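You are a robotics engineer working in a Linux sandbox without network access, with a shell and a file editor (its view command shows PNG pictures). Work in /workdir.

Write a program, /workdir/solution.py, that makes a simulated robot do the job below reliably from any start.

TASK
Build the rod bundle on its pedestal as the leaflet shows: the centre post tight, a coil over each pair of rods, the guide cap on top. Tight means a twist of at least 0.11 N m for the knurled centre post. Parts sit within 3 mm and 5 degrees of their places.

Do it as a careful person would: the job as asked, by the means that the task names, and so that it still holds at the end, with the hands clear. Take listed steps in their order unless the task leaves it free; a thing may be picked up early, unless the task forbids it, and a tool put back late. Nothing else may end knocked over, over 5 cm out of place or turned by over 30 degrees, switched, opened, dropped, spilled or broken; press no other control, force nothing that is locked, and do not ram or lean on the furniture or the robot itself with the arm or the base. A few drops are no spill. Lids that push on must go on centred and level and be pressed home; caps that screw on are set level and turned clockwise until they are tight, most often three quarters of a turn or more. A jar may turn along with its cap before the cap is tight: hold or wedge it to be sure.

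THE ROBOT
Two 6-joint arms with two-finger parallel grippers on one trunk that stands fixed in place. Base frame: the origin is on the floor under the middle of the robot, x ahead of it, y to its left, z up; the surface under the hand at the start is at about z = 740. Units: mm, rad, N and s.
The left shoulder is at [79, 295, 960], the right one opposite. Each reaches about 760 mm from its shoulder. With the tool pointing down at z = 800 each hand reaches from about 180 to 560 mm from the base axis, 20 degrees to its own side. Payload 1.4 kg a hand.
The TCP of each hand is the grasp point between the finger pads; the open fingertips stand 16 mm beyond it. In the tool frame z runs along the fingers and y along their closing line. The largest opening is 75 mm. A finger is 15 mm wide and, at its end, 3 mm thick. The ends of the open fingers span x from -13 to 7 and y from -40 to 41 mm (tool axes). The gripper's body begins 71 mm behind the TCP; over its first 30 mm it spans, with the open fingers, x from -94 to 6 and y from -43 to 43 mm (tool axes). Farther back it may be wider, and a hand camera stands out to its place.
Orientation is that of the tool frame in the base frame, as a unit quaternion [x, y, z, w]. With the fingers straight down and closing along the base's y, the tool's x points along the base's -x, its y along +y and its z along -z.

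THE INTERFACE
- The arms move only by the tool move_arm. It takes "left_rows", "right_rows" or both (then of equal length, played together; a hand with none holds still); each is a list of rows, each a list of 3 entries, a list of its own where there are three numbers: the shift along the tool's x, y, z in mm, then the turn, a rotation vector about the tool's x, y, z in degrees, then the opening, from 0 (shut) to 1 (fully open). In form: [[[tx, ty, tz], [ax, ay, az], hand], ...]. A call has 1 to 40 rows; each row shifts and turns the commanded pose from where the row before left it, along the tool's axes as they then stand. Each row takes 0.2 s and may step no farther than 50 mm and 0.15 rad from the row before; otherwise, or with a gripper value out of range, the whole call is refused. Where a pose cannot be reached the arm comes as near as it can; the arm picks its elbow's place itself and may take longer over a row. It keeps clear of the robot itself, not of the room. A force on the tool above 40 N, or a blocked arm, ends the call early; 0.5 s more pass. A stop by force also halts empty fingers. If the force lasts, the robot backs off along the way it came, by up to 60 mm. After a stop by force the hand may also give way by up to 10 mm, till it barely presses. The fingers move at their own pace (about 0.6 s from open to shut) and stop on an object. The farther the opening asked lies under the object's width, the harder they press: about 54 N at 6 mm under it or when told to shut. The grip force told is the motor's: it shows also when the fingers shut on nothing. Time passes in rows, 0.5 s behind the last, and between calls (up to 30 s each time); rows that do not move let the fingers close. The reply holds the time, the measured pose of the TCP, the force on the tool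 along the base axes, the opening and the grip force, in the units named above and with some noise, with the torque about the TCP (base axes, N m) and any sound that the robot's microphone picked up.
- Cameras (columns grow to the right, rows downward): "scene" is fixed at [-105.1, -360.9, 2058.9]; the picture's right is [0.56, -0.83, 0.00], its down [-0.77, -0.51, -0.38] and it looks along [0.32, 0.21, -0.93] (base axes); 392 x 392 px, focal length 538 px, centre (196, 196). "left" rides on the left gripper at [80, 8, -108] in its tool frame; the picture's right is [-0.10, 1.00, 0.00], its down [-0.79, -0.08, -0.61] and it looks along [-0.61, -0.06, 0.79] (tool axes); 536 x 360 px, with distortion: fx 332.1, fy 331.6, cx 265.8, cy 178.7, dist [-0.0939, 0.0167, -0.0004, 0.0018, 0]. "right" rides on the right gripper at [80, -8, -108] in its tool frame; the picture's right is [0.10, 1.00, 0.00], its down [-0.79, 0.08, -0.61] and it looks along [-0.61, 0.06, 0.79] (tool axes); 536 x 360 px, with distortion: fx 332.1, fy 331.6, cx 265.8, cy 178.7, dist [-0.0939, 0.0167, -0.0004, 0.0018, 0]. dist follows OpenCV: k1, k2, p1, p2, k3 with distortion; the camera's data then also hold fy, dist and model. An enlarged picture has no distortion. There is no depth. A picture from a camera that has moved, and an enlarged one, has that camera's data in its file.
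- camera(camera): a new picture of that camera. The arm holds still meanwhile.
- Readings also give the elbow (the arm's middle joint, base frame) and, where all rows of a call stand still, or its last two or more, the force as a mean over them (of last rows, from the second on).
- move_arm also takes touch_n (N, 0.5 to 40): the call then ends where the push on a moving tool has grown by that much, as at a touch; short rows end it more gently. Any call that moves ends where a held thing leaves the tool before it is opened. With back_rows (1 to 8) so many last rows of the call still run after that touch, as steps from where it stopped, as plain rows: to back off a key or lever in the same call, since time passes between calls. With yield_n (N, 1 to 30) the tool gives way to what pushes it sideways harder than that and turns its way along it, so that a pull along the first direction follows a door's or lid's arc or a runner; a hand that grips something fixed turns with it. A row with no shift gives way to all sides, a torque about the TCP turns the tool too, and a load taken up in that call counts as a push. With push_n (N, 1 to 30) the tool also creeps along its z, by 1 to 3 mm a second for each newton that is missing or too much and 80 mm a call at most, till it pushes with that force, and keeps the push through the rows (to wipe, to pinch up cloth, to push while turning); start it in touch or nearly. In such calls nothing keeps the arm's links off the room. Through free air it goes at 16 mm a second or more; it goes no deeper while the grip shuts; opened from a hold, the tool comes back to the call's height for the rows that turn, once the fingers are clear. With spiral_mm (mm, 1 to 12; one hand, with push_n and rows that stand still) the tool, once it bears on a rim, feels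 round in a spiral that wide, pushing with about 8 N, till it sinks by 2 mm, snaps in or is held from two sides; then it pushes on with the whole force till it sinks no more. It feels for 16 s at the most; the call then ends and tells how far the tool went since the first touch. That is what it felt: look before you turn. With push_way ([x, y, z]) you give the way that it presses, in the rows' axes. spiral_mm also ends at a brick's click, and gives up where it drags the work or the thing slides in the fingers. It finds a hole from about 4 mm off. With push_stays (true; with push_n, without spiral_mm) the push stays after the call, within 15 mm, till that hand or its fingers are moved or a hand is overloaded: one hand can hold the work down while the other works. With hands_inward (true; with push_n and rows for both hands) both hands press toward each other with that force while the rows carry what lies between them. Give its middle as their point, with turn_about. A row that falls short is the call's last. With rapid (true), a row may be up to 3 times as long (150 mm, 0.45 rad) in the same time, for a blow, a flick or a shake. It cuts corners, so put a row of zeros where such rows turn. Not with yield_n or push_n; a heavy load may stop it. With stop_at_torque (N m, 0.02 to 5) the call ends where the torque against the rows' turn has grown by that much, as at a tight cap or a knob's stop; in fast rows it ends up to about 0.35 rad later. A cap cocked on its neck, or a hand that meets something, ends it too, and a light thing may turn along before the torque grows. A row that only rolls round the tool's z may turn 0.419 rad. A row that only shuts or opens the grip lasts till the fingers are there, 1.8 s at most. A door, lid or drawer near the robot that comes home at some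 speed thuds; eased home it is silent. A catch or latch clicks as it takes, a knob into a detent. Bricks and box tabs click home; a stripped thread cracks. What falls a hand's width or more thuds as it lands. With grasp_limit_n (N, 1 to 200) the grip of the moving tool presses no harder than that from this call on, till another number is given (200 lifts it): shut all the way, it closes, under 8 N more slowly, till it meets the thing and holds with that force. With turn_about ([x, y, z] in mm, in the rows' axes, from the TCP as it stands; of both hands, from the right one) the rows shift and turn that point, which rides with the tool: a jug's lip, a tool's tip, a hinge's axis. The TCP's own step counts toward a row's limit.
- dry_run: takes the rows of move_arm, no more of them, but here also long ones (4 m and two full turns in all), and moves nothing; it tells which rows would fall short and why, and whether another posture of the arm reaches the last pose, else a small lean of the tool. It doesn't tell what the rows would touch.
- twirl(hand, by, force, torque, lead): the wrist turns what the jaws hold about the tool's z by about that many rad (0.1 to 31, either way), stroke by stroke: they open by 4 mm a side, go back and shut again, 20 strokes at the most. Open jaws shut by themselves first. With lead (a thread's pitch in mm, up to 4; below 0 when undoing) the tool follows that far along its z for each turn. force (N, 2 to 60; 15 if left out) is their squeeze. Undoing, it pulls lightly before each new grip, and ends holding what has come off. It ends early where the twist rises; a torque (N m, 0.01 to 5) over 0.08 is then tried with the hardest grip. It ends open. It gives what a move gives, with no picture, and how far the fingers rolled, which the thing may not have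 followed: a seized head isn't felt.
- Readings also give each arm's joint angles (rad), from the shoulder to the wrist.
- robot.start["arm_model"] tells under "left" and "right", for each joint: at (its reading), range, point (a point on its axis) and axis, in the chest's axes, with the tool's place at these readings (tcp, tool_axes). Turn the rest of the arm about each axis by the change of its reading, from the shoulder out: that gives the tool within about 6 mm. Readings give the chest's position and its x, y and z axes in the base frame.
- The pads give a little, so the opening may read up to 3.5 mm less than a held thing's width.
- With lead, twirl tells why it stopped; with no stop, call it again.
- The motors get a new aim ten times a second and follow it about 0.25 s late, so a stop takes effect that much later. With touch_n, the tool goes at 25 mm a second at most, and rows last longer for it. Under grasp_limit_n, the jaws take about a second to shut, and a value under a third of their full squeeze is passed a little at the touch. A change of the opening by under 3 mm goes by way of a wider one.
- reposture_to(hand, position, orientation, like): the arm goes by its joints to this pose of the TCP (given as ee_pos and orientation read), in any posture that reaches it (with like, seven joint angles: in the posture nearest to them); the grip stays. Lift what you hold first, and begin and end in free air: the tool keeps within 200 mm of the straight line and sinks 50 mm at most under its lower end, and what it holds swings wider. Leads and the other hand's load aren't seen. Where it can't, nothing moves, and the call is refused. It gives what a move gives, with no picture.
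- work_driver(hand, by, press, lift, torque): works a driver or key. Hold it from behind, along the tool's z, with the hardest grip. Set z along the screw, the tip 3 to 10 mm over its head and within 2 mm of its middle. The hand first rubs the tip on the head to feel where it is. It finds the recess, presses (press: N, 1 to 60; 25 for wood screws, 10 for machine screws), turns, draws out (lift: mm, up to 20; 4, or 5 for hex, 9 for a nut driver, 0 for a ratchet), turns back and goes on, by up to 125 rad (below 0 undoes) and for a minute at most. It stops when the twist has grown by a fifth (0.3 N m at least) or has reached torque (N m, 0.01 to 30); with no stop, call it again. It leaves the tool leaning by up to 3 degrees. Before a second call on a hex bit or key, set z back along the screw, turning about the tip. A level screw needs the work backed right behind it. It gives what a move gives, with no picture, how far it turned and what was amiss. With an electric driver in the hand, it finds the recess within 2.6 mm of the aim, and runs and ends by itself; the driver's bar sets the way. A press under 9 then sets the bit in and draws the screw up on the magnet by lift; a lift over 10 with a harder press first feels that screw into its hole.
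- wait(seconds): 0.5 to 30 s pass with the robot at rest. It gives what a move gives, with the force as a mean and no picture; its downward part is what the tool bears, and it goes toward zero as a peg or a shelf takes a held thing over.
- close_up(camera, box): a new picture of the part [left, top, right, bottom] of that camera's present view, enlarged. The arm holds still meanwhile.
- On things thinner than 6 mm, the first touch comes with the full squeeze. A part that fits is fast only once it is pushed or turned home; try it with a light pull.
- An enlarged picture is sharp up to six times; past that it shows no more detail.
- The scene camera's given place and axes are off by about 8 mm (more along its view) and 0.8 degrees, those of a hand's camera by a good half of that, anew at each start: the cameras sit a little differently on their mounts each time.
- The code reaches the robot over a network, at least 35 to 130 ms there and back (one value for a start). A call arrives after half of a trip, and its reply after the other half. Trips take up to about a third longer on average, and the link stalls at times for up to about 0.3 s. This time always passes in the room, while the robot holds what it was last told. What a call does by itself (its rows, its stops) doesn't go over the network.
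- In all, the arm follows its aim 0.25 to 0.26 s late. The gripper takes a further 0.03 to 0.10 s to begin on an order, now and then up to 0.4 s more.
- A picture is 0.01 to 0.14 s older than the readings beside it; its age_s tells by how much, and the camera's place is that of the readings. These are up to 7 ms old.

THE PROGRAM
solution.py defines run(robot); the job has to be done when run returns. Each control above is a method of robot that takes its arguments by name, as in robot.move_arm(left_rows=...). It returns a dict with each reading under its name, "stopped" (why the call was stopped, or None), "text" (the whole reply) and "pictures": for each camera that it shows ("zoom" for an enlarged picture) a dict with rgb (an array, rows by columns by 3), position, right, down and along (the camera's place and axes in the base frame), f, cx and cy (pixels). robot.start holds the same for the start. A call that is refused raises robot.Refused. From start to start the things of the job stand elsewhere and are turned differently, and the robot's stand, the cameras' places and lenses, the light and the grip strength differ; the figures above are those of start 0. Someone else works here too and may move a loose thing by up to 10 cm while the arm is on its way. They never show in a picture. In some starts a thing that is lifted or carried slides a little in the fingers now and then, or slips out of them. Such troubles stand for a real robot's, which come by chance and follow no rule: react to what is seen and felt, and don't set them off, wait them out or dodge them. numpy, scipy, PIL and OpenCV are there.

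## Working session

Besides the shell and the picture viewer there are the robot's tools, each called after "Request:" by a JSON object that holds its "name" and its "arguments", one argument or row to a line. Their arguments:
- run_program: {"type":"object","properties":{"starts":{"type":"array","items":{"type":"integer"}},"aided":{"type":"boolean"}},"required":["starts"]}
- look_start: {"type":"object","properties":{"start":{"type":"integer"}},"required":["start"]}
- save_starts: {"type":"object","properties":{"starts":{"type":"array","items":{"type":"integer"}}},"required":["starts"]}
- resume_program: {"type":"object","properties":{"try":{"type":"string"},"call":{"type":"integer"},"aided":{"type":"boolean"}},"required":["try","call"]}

Start 0 reads:
t: 0.0
left_ee_pos: [332.2, 215.1, 992.4]
left_orientation: [-0.001, 1.0, 0.003, 0.001]
left_wrist_force: [-0.7, -0.5, -0.2]
left_moment: [0.0, -0.04, -0.01]
left_grip_width: 75.0
left_grip_force: 0.1
left_joint angles: [0.265, 0.211, 0.0, 1.541, 1.388, 1.576, 0.267]
left_elbow: [130.6, 280.9, 1219.5]
right_ee_pos: [320.5, -98.6, 971.9]
right_orientation: [0.0, 1.0, 0.002, 0.006]
right_wrist_force: [0.2, -0.3, -0.4]
right_moment: [0.0, -0.01, 0.0]
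right_grip_width: 74.9
right_grip_force: 0.0
right_joint angles: [0.586, 0.347, 0.0, 1.445, 1.337, 1.574, 0.586]
right_elbow: [151.6, -240.8, 1210.1]
chest position: [0.0, -0.0, 960.0]
chest axes: [[1.0, -0.0002, 0.0], [0.0002, 1.0, 0.0], [0.0, 0.0, 1.0]]
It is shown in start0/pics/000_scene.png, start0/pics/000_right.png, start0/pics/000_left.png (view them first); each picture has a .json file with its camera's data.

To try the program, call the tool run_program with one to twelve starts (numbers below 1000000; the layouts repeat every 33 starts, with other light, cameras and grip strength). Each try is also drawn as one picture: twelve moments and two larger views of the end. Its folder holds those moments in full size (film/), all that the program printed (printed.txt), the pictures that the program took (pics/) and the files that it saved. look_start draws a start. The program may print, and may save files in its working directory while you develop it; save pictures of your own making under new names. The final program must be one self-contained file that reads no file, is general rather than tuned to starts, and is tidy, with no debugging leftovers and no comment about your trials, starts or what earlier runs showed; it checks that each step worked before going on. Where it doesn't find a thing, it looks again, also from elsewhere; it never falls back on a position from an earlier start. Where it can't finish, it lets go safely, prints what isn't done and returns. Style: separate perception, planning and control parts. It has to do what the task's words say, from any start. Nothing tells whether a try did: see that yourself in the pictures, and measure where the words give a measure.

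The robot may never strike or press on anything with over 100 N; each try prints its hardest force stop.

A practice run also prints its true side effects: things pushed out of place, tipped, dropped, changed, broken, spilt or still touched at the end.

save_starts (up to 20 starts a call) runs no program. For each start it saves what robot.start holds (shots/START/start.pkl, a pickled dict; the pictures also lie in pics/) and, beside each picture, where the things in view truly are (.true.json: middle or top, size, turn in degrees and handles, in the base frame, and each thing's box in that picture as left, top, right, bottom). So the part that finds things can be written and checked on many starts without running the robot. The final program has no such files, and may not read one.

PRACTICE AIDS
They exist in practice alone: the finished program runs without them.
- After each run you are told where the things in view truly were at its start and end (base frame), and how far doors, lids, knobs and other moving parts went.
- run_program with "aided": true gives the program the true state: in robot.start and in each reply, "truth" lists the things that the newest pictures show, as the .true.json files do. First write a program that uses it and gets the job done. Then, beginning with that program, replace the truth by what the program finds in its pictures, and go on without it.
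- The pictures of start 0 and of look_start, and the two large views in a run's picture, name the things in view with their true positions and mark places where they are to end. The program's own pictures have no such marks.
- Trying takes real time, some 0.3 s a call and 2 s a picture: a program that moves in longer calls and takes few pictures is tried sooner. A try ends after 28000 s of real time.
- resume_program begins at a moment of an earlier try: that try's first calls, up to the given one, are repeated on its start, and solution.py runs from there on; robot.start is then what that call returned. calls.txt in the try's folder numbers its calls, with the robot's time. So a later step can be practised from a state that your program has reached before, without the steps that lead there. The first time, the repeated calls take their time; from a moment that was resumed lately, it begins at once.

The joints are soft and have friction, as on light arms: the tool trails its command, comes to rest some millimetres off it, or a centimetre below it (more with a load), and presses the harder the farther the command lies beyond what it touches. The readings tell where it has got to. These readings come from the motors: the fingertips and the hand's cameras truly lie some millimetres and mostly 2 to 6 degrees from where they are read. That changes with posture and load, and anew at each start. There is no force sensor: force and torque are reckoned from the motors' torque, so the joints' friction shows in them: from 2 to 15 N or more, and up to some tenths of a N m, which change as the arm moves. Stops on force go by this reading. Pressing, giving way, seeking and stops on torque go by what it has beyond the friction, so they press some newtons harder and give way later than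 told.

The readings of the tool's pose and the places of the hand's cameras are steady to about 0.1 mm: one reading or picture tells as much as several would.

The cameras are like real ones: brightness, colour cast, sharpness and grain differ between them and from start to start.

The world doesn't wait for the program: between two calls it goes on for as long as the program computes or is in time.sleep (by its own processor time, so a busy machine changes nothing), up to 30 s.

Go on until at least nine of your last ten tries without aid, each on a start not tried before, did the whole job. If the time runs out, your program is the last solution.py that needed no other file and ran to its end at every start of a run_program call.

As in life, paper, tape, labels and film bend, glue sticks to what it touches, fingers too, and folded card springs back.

```bash
cd /workdir && ls -laR . | head -50 && cat start0/pics/*.json && nproc && free -g && python3 -V && pip list 2>/dev/null
```

```text
.:
total 16
drwxr-xr-x  4 agent agent 4096 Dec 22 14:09 .
drwxr-xr-x 22 root  root  4096 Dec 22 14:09 ..
drwxr-xr-x  2 agent agent 4096 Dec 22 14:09 pics
drwxr-xr-x  3 agent agent 4096 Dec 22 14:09 start0

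./pics:
total 8
drwxr-xr-x 2 agent agent 4096 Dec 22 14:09 .
drwxr-xr-x 4 agent agent 4096 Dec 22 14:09 ..

./start0:
total 12
drwxr-xr-x 3 agent agent 4096 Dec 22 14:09 .
drwxr-xr-x 4 agent agent 4096 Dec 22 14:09 ..
drwxr-xr-x 2 agent agent 4096 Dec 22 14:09 pics

./start0/pics:
total 736
drwxr-xr-x 2 agent agent   4096 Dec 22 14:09 .
drwxr-xr-x 3 agent agent   4096 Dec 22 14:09 ..
-rw-r--r-- 1 agent agent    274 Jan  1  1970 000_left.json
-rw-r--r-- 1 agent agent 248157 Jan  1  1970 000_left.png
-rw-r--r-- 1 agent agent    276 Jan  1  1970 000_right.json
-rw-r--r-- 1 agent agent 249239 Jan  1  1970 000_right.png
-rw-r--r-- 1 agent agent    198 Jan  1  1970 000_scene.json
-rw-r--r-- 1 agent agent 231678 Jan  1  1970 000_scene.png
{"position": [251.7, 222.9, 1099.9], "right": [0.0964, 0.9953, 0.006], "down": [0.7858, -0.0798, 0.6134], "along": [0.611, -0.0544, -0.7898], "f": 332.1, "cx": 265.8, "cy": 178.7, "fy": 331.6, "dist": [-0.0939, 0.0167, -0.0004, 0.0018, 0], "model": "radial", "age_s": 0.051}{"position": [240.2, -106.6, 1078.5], "right": [-0.0978, 0.9952, 0.0023], "down": [0.7797, 0.0752, 0.6216], "along": [0.6184, 0.0626, -0.7833], "f": 332.1, "cx": 265.8, "cy": 178.7, "fy": 331.6, "dist": [-0.0939, 0.0167, -0.0004, 0.0018, 0], "model": "radial", "age_s": 0.022}{"position": [-105.1, -360.9, 2058.9], "right": [0.5558, -0.8313, 0.0], "down": [-0.7692, -0.5143, -0.3792], "along": [0.3153, 0.2108, -0.9253], "f": 538.5, "cx": 196.0, "cy": 196.0, "age_s": 0.111}2
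               total        used        free      shared  buff/cache   available
Mem:               3           0           3           0           0           3
Swap:              0           0           0
Python 3.13.15
```

View /workdir/start0/pics/000_scene.png

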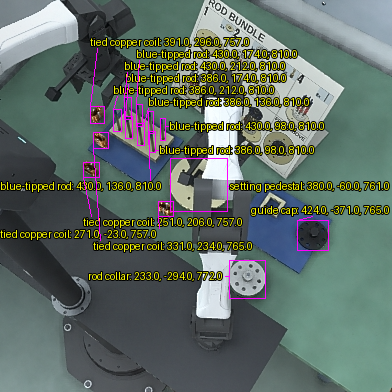

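View /workdir/start0/pics/000_right.png

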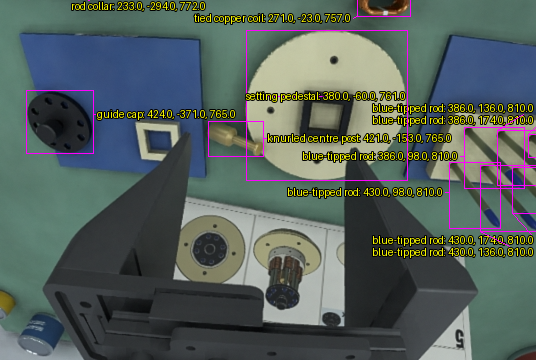

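View /workdir/start0/pics/000_left.png

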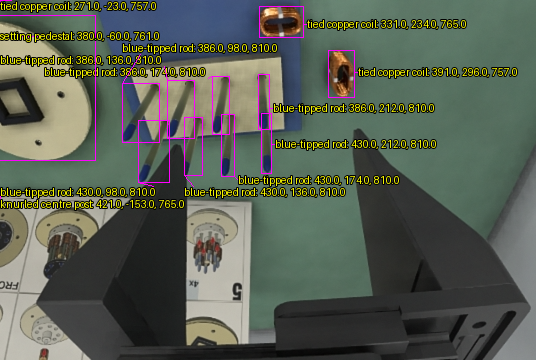

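Request:
{"name": "save_starts", "arguments": {
  "starts": [0,1,2,3,4,5,6,7,8,9,10,11,12,13,14,15,16,17,18,19]
}}

```text
shots/0: start.pkl, pics/000_scene.true.json, pics/000_right.true.json, pics/000_left.true.json
shots/1: start.pkl, pics/000_scene.true.json, pics/000_right.true.json, pics/000_left.true.json
shots/2: start.pkl, pics/000_scene.true.json, pics/000_right.true.json, pics/000_left.true.json
shots/3: start.pkl, pics/000_scene.true.json, pics/000_right.true.json, pics/000_left.true.json
shots/4: start.pkl, pics/000_scene.true.json, pics/000_right.true.json, pics/000_left.true.json
shots/5: start.pkl, pics/000_scene.true.json, pics/000_right.true.json, pics/000_left.true.json
shots/6: start.pkl, pics/000_scene.true.json, pics/000_right.true.json, pics/000_left.true.json
shots/7: start.pkl, pics/000_scene.true.json, pics/000_right.true.json, pics/000_left.true.json
shots/8: start.pkl, pics/000_scene.true.json, pics/000_right.true.json, pics/000_left.true.json
shots/9: start.pkl, pics/000_scene.true.json, pics/000_right.true.json, pics/000_left.true.json
shots/10: start.pkl, pics/000_scene.true.json, pics/000_right.true.json, pics/000_left.true.json
shots/11: start.pkl, pics/000_scene.true.json, pics/000_right.true.json, pics/000_left.true.json
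shots/12: start.pkl, pics/000_scene.true.json, pics/000_right.true.json, pics/000_left.true.json
shots/13: start.pkl, pics/000_scene.true.json, pics/000_right.true.json, pics/000_left.true.json
shots/14: start.pkl, pics/000_scene.true.json, pics/000_right.true.json, pics/000_left.true.json
shots/15: start.pkl, pics/000_scene.true.json, pics/000_right.true.json, pics/000_left.true.json
shots/16: start.pkl, pics/000_scene.true.json, pics/000_right.true.json, pics/000_left.true.json
shots/17: start.pkl, pics/000_scene.true.json, pics/000_right.true.json, pics/000_left.true.json
shots/18: start.pkl, pics/000_scene.true.json, pics/000_right.true.json, pics/000_left.true.json
shots/19: start.pkl, pics/000_scene.true.json, pics/000_right.true.json, pics/000_left.true.json
```

Request:
{"name": "look_start", "arguments": {
  "start": 1
}}

```text
t: 0.0
left_ee_pos: [263.4, 295.1, 970.2]
left_orientation: [0.0, 1.0, 0.003, 0.001]
left_wrist_force: [-0.3, -0.5, -0.1]
left_moment: [0.02, 0.01, -0.01]
left_grip_width: 75.0
left_grip_force: 0.1
left_joint angles: [0.023, -0.094, 0.0, 1.955, 1.281, 1.578, 0.023]
left_elbow: [54.0, 302.3, 1224.9]
right_ee_pos: [271.3, 15.8, 971.4]
right_orientation: [-0.002, 1.0, 0.004, -0.002]
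right_wrist_force: [-0.4, -0.8, 0.6]
right_moment: [0.0, 0.0, 0.03]
right_grip_width: 75.2
right_grip_force: 0.1
right_joint angles: [0.888, 0.534, 0.0, 1.18, 1.424, 1.564, 0.885]
right_elbow: [155.0, -179.4, 1185.5]
chest position: [-0.2, 0.1, 960.0]
chest axes: [[1.0, -0.0002, 0.0], [0.0002, 1.0, 0.0], [0.0, 0.0, 1.0]]
pictures: runs/002_start1/pics/000_scene.png, runs/002_start1/pics/000_right.png, runs/002_start1/pics/000_left.png
```

```bash
cd /workdir && ls shots/0 shots/0/pics; cat shots/0/pics/000_scene.true.json; echo; cat shots/0/pics/000_right.true.json; echo; python3 -c "
import pickle
d=pickle.load(open('shots/0/start.pkl','rb'))
for k,v in d.items():
    if k=='pictures':
        for c,p in v.items(): print(c,{a:(b.shape if hasattr(b,'shape') else b) for a,b in p.items()})
    else: print(k,repr(v))
"
```

```text
shots/0:
pics
start.pkl

shots/0/pics:
000_left.json
000_left.png
000_left.true.json
000_right.json
000_right.png
000_right.true.json
000_scene.json
000_scene.png
000_scene.true.json
{"time_s": 0.0, "things": [{"name": "rod collar", "centre": [233.0, -294.0, 772.0], "size": [88.0, 88.0, 65.0], "yaw": -3.0, "tilt": 0, "foot_top_z": [740.0, 805.0], "box": [229, 260, 265, 298]}, {"name": "blue-tipped rod", "centre": [386.0, 212.0, 810.0], "size": [8.0, 8.0, 120.0], "yaw": -90.0, "tilt": 0, "foot_top_z": [750.0, 870.0], "box": [113, 109, 121, 131]}, {"name": "blue-tipped rod", "centre": [386.0, 174.0, 810.0], "size": [8.0, 8.0, 120.0], "yaw": -90.0, "tilt": 0, "foot_top_z": [750.0, 870.0], "box": [125, 116, 132, 138]}, {"name": "blue-tipped rod", "centre": [386.0, 136.0, 810.0], "size": [8.0, 8.0, 120.0], "yaw": -90.0, "tilt": 0, "foot_top_z": [750.0, 870.0], "box": [137, 123, 144, 145]}, {"name": "blue-tipped rod", "centre": [386.0, 98.0, 810.0], "size":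 [8.0, 8.0, 120.0], "yaw": -90.0, "tilt": 0, "foot_top_z": [750.0, 870.0], "box": [149, 131, 155, 152]}, {"name": "blue-tipped rod", "centre": [430.0, 212.0, 810.0], "size": [8.0, 8.0, 120.0], "yaw": -90.0, "tilt": 0, "foot_top_z": [750.0, 870.0], "box": [124, 97, 131, 119]}, {"name": "blue-tipped rod", "centre": [430.0, 174.0, 810.0], "size": [8.0, 8.0, 120.0], "yaw": -90.0, "tilt": 0, "foot_top_z": [750.0, 870.0], "box": [136, 104, 142, 126]}, {"name": "blue-tipped rod", "centre": [430.0, 136.0, 810.0], "size": [8.0, 8.0, 120.0], "yaw": -90.0, "tilt": 0, "foot_top_z": [750.0, 870.0], "box": [148, 111, 153, 133]}, {"name": "blue-tipped rod", "centre": [430.0, 98.0, 810.0], "size": [8.0, 8.0, 120.0], "yaw": -90.0, "tilt": 0, "foot_top_z": [750.0, 870.0], "box": [160, 118, 165, 140]}, {"name": "tied copper coil", "centre": [251.0, 206.0, 757.0], "size": [20.0, 39.0, 34.0], "yaw": -172.0, "tilt": 0, "foot_top_z": [740.0, 774.0], "box": [83, 162, 99, 177]}, {"name": "tied copper coil", "centre": [271.0, -23.0, 757.0], "size": [20.0, 39.0, 34.0], "yaw": 6.0, "tilt": 0, "foot_top_z": [740.0, 774.0], "box": [158, 201, 173, 216]}, {"name": "tied copper coil", "centre": [391.0, 296.0, 757.0], "size": [20.0, 39.0, 34.0], "yaw": -88.0, "tilt": 0, "foot_top_z": [740.0, 774.0], "box": [90, 106, 104, 123]}, {"name": "tied copper coil", "centre": [331.0, 234.0, 765.0], "size": [20.0, 39.0, 34.0], "yaw": 180.0, "tilt": 0, "foot_top_z": [748.0, 782.0], "box": [93, 132, 108, 148]}, {"name": "guide cap", "centre": [424.0, -371.0, 765.0], "size": [78.0, 78.0, 34.0], "yaw": 78.0, "tilt": 0, "foot_top_z": [748.0, 782.0], "box": [297, 220, 328, 250]}, {"name": "knurled centre post", "centre": [421.0, -153.0, 765.0], "size": [22.0, 22.0, 64.0], "yaw": -65.0, "tilt": 61, "foot_top_z": [738.0, 792.0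]}, {"name": "setting pedestal", "centre": [380.0, -60.0, 761.0], "size": [164.0, 164.0, 42.0], "yaw": -90.0, "tilt": 0, "foot_top_z": [740.0, 782.0], "box": [170, 158, 227, 211]}]}
{"time_s": 0.0, "things": [{"name": "rod collar", "centre": [233.0, -294.0, 772.0], "size": [88.0, 88.0, 65.0], "yaw": -3.0, "tilt": 0, "foot_top_z": [740.0, 805.0], "box": [71, -12, 108, -7]}, {"name": "blue-tipped rod", "centre": [386.0, 212.0, 810.0], "size": [8.0, 8.0, 120.0], "yaw": -90.0, "tilt": 0, "foot_top_z": [750.0, 870.0]}, {"name": "blue-tipped rod", "centre": [386.0, 174.0, 810.0], "size": [8.0, 8.0, 120.0], "yaw": -90.0, "tilt": 0, "foot_top_z": [750.0, 870.0], "box": [528, 134, 550, 157]}, {"name": "blue-tipped rod", "centre": [386.0, 136.0, 810.0], "size": [8.0, 8.0, 120.0], "yaw": -90.0, "tilt": 0, "foot_top_z": [750.0, 870.0], "box": [497, 130, 550, 185]}, {"name": "blue-tipped rod", "centre": [386.0, 98.0, 810.0], "size": [8.0, 8.0, 120.0], "yaw": -90.0, "tilt": 0, "foot_top_z": [750.0, 870.0], "box": [464, 127, 524, 188]}, {"name": "blue-tipped rod", "centre": [430.0, 212.0, 810.0], "size": [8.0, 8.0, 120.0], "yaw": -90.0, "tilt": 0, "foot_top_z": [750.0, 870.0]}, {"name": "blue-tipped rod", "centre": [430.0, 174.0, 810.0], "size": [8.0, 8.0, 120.0], "yaw": -90.0, "tilt": 0, "foot_top_z": [750.0, 870.0], "box": [512, 167, 550, 213]}, {"name": "blue-tipped rod", "centre": [430.0, 136.0, 810.0], "size": [8.0, 8.0, 120.0], "yaw": -90.0, "tilt": 0, "foot_top_z": [750.0, 870.0], "box": [480, 165, 538, 231]}, {"name": "blue-tipped rod", "centre": [430.0, 98.0, 810.0], "size": [8.0, 8.0, 120.0], "yaw": -90.0, "tilt": 0, "foot_top_z": [750.0, 870.0], "box": [449, 162, 500, 228]}, {"name": "tied copper coil", "centre": [251.0, 206.0, 757.0], "size": [20.0, 39.0, 34.0], "yaw": -172.0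, "tilt": 0, "foot_top_z": [740.0, 774.0]}, {"name": "tied copper coil", "centre": [271.0, -23.0, 757.0], "size": [20.0, 39.0, 34.0], "yaw": 6.0, "tilt": 0, "foot_top_z": [740.0, 774.0], "box": [357, -14, 410, 16]}, {"name": "tied copper coil", "centre": [391.0, 296.0, 757.0], "size": [20.0, 39.0, 34.0], "yaw": -88.0, "tilt": 0, "foot_top_z": [740.0, 774.0]}, {"name": "tied copper coil", "centre": [331.0, 234.0, 765.0], "size": [20.0, 39.0, 34.0], "yaw": 180.0, "tilt": 0, "foot_top_z": [748.0, 782.0]}, {"name": "guide cap", "centre": [424.0, -371.0, 765.0], "size": [78.0, 78.0, 34.0], "yaw": 78.0, "tilt": 0, "foot_top_z": [748.0, 782.0], "box": [26, 90, 93, 153]}, {"name": "knurled centre post", "centre": [421.0, -153.0, 765.0], "size": [22.0, 22.0, 64.0], "yaw": -65.0, "tilt": 61, "foot_top_z": [738.0, 792.0], "box": [208, 121, 263, 156]}, {"name": "setting pedestal", "centre": [380.0, -60.0, 761.0], "size": [164.0, 164.0, 42.0], "yaw": -90.0, "tilt": 0, "foot_top_z": [740.0, 782.0], "box": [246, 30, 407, 180]}]}
stopped None
text 't: 0.0\nleft_ee_pos: [332.2, 215.1, 992.4]\nleft_orientation: [-0.001, 1.0, 0.003, 0.001]\nleft_wrist_force: [-0.7, -0.5, -0.2]\nleft_moment: [0.0, -0.04, -0.01]\nleft_grip_width: 75.0\nleft_grip_force: 0.1\nleft_joint angles: [0.265, 0.211, 0.0, 1.541, 1.388, 1.576, 0.267]\nleft_elbow: [130.6, 280.9, 1219.5]\nright_ee_pos: [320.5, -98.6, 971.9]\nright_orientation: [0.0, 1.0, 0.002, 0.006]\nright_wrist_force: [0.2, -0.3, -0.4]\nright_moment: [0.0, -0.01, 0.0]\nright_grip_width: 74.9\nright_grip_force: 0.0\nright_joint angles: [0.586, 0.347, 0.0, 1.445, 1.337, 1.574, 0.586]\nright_elbow: [151.6, -240.8, 1210.1]\nchest position: [0.0, -0.0, 960.0]\nchest axes: [[1.0, -0.0002, 0.0], [0.0002, 1.0, 0.0], [0.0, 0.0, 1.0]]'
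t 0.0
left_ee_pos [332.2, 215.1, 992.4]
left_orientation [-0.001, 1.0, 0.003, 0.001]
left_wrist_force [-0.7, -0.5, -0.2]
left_moment [0.0, -0.04, -0.01]
left_grip_width 75.0
left_grip_force 0.1
left_joint angles [0.265, 0.211, 0.0, 1.541, 1.388, 1.576, 0.267]
left_elbow [130.6, 280.9, 1219.5]
right_ee_pos [320.5, -98.6, 971.9]
right_orientation [0.0, 1.0, 0.002, 0.006]
right_wrist_force [0.2, -0.3, -0.4]
right_moment [0.0, -0.01, 0.0]
right_grip_width 74.9
right_grip_force 0.0
right_joint angles [0.586, 0.347, 0.0, 1.445, 1.337, 1.574, 0.586]
right_elbow [151.6, -240.8, 1210.1]
chest position [0.0, -0.0, 960.0]
chest axes [[1.0, -0.0002, 0.0], [0.0002, 1.0, 0.0], [0.0, 0.0, 1.0]]
scene {'position': (3,), 'right': (3,), 'down': (3,), 'along': (3,), 'f': 538.5, 'cx': 196.0, 'cy': 196.0, 'age_s': 0.111, 'rgb': (392, 392, 3)}
right {'position': (3,), 'right': (3,), 'down': (3,), 'along': (3,), 'f': 332.1, 'cx': 265.8, 'cy': 178.7, 'fy': 331.6, 'dist': (5,), 'model': 'radial', 'age_s': 0.022, 'rgb': (360, 536, 3)}
left {'position': (3,), 'right': (3,), 'down': (3,), 'along': (3,), 'f': 332.1, 'cx': 265.8, 'cy': 178.7, 'fy': 331.6, 'dist': (5,), 'model': 'radial', 'age_s': 0.051, 'rgb': (360, 536, 3)}
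arm_model {'left': {'at': [0.26546, 0.21136, 0.0, 1.54165, 1.38789, 1.5769, 0.26686], 'range': [[-2.58309, 3.01942], [-1.53589, 2.05949], [0.0, 0.0], [0.03491, 3.05433], [-1.53589, 1.53589], [0.03491, 3.10669], [-2.05949, 2.05949]], 'point': [[60.0, 300.0, -40.9], [79.3, 294.7, 0.0], [79.3, 294.7, 0.0], [132.7, 280.2, 258.1], [375.7, 214.1, 272.8], [413.9, 203.8, 198.8], [375.9, 214.3, 163.5]], 'axis': [[0.0, 0.0, -1.0], [0.2624, 0.965, 0.0], [0.0, 0.0, 0.0], [0.2624, 0.965, 0.0], [0.2624, 0.965, 0.0], [0.965, -0.2624, 0.0008], [-0.0024, -0.0056, 1.0]], 'slides': [False, False, False, False, False, False, False], 'tcp': [332.2, 215.0, 32.4], 'tool_axes': [[-1.0, -0.0014, -0.0024], [-0.0014, 1.0, 0.0056], [0.0024, 0.0056, -1.0]]}, 'right': {'at': [0.58661, 0.34767, 0.0, 1.44531, 1.33657, 1.57499, 0.58573], 'range': [[-2.58309, 3.01942], [-1.53589, 2.05949], [0.0, 0.0], [0.03491, 3.05433], [-1.53589, 1.53589], [0.03491, 3.10669], [-2.05949, 2.05949]], 'point': [[60.0, -300.0, -40.9], [76.6, -288.9, 0.0], [76.6, -288.9, 0.0], [151.6, -239.1, 248.2], [361.6, -99.5, 252.7], [395.2, -77.2, 179.2], [362.8, -98.9, 143.4]], 'axis': [[0.0, 0.0, 1.0], [-0.5535, 0.8328, 0.0], [0.0, 0.0, 0.0], [-0.5535, 0.8328, 0.0], [-0.5535, 0.8328, 0.0], [-0.8328, -0.5535, -0.012], [0.0123, 0.0032, -0.9999]], 'slides': [False, False, False, False, False, False, False], 'tcp': [320.4, -98.6, 11.9], 'tool_axes': [[-0.9999, -0.0009, -0.0123], [-0.0009, 1.0, 0.0031], [0.0123, 0.0032, -0.9999]]}}
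```

```bash
cd /workdir && mkdir -p v && python3 -c "
from PIL import Image
import numpy as np
ims=[Image.open(f'shots/{i}/pics/000_scene.png').convert('RGB') for i in range(20)]
for k in range(0,20,6):
    W=Image.new('RGB',(3*588,2*588))
    for j,im in enumerate(ims[k:k+6]): W.paste(im.resize((588,588),Image.LANCZOS),((j%3)*588,(j//3)*588))
    W.save(f'v/scenes{k}.png')
"; python3 -c "import scipy,cv2,numpy,PIL;print(scipy.__version__,cv2.__version__,numpy.__version__,PIL.__version__)"; python3 -c "import matplotlib"; python3 -c "import torch"; python3 -c "import sklearn"; python3 -c "import numba"; which gcc g++ cc
```

```text
1.16.1 4.12.0 2.3.5 12.3.0Traceback (most recent call last):
  File "<string>", line 1, in <module>
    import matplotlib
ModuleNotFoundError: No module named 'matplotlib'
Traceback (most recent call last):
  File "<string>", line 1, in <module>
    import torch
ModuleNotFoundError: No module named 'torch'
Traceback (most recent call last):
  File "<string>", line 1, in <module>
    import sklearn
ModuleNotFoundError: No module named 'sklearn'
Traceback (most recent call last):
  File "<string>", line 1, in <module>
    import numba
ModuleNotFoundError: No module named 'numba'
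which: no gcc in (/usr/local/sbin:/usr/local/bin:/usr/sbin:/usr/bin:/sbin:/bin)
which: no g++ in (/usr/local/sbin:/usr/local/bin:/usr/sbin:/usr/bin:/sbin:/bin)
which: no cc in (/usr/local/sbin:/usr/local/bin:/usr/sbin:/usr/bin:/sbin:/bin)
```

View /workdir/v/scenes0.png

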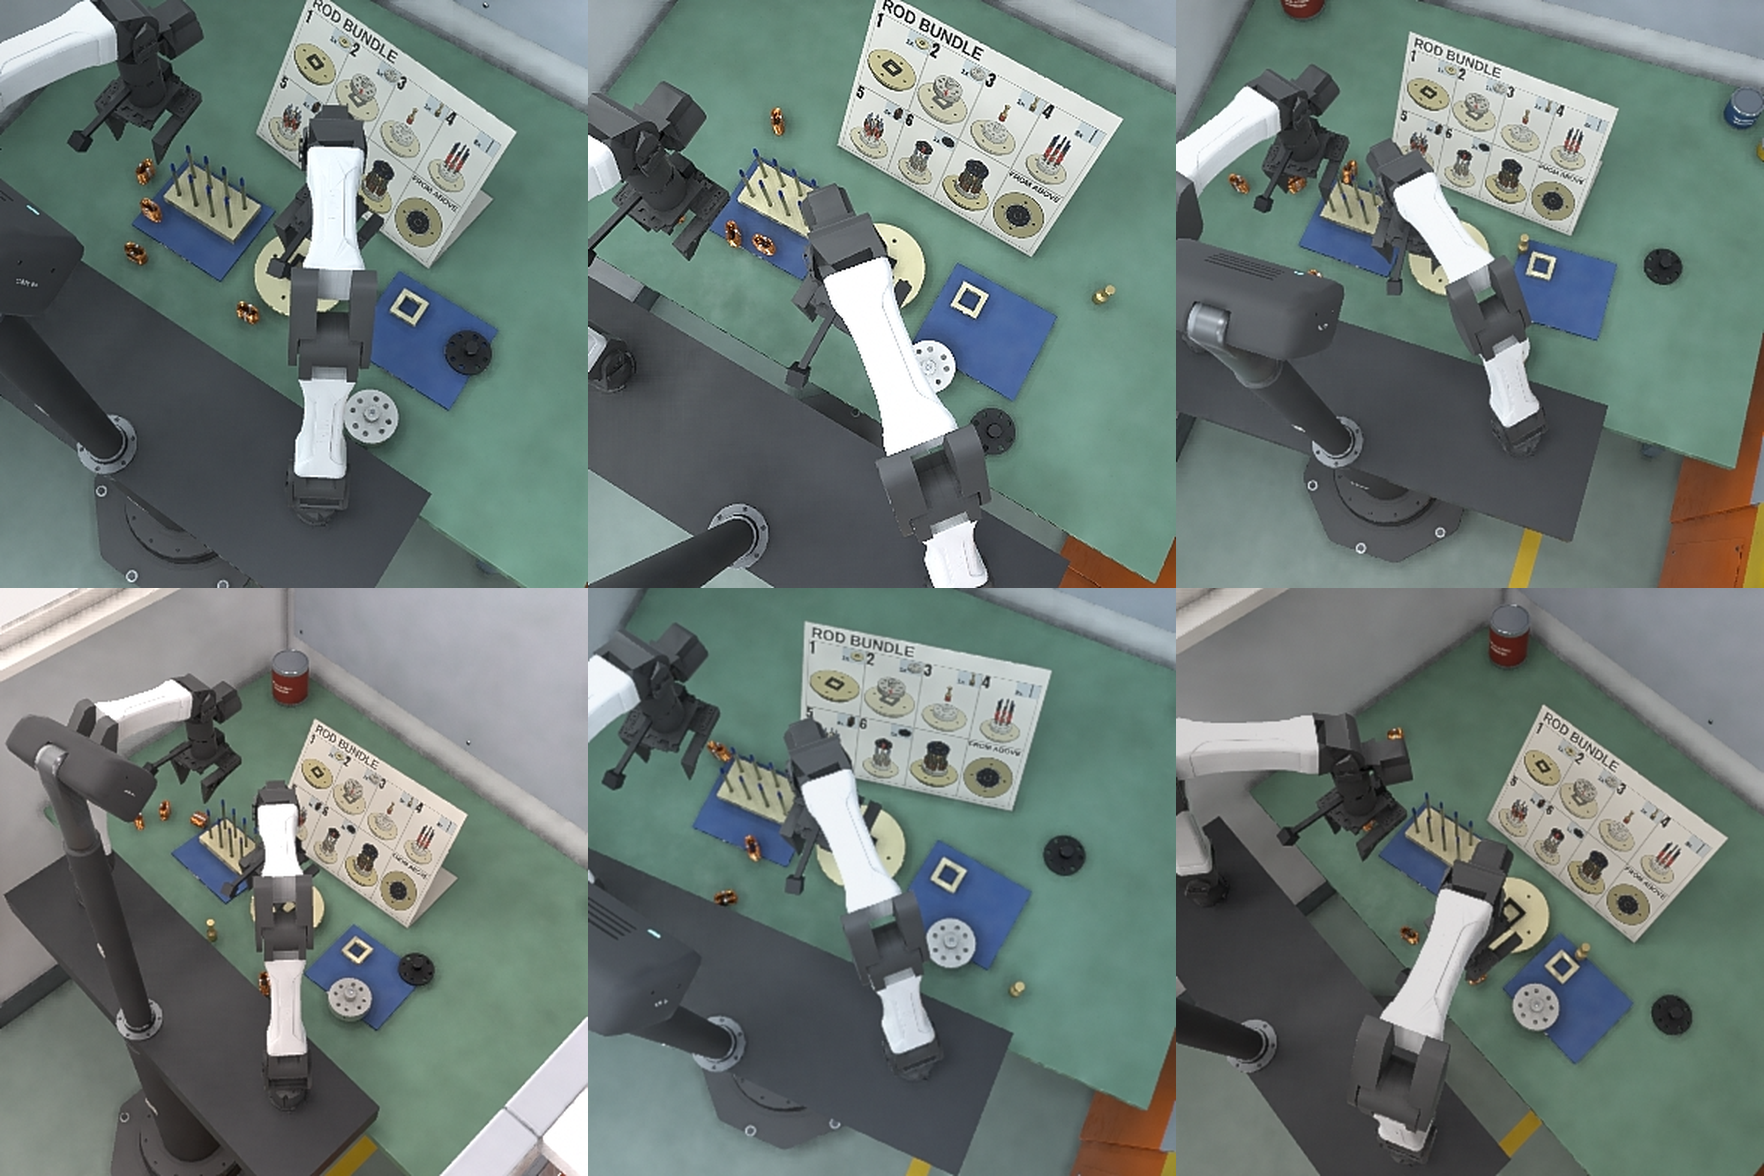

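Request:
{"name": "save_starts", "arguments": {
  "starts": [20,21,22,23,24,25,26,27,28,29,30,31,32,33,34]
}}

```text
shots/20: start.pkl, pics/000_scene.true.json, pics/000_right.true.json, pics/000_left.true.json
shots/21: start.pkl, pics/000_scene.true.json, pics/000_right.true.json, pics/000_left.true.json
shots/22: start.pkl, pics/000_scene.true.json, pics/000_right.true.json, pics/000_left.true.json
shots/23: start.pkl, pics/000_scene.true.json, pics/000_right.true.json, pics/000_left.true.json
shots/24: start.pkl, pics/000_scene.true.json, pics/000_right.true.json, pics/000_left.true.json
shots/25: start.pkl, pics/000_scene.true.json, pics/000_right.true.json, pics/000_left.true.json
shots/26: start.pkl, pics/000_scene.true.json, pics/000_right.true.json, pics/000_left.true.json
shots/27: start.pkl, pics/000_scene.true.json, pics/000_right.true.json, pics/000_left.true.json
shots/28: start.pkl, pics/000_scene.true.json, pics/000_right.true.json, pics/000_left.true.json
shots/29: start.pkl, pics/000_scene.true.json, pics/000_right.true.json, pics/000_left.true.json
shots/30: start.pkl, pics/000_scene.true.json, pics/000_right.true.json, pics/000_left.true.json
shots/31: start.pkl, pics/000_scene.true.json, pics/000_right.true.json, pics/000_left.true.json
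shots/32: start.pkl, pics/000_scene.true.json, pics/000_right.true.json, pics/000_left.true.json
shots/33: start.pkl, pics/000_scene.true.json, pics/000_right.true.json, pics/000_left.true.json
shots/34: start.pkl, pics/000_scene.true.json, pics/000_right.true.json, pics/000_left.true.json
```

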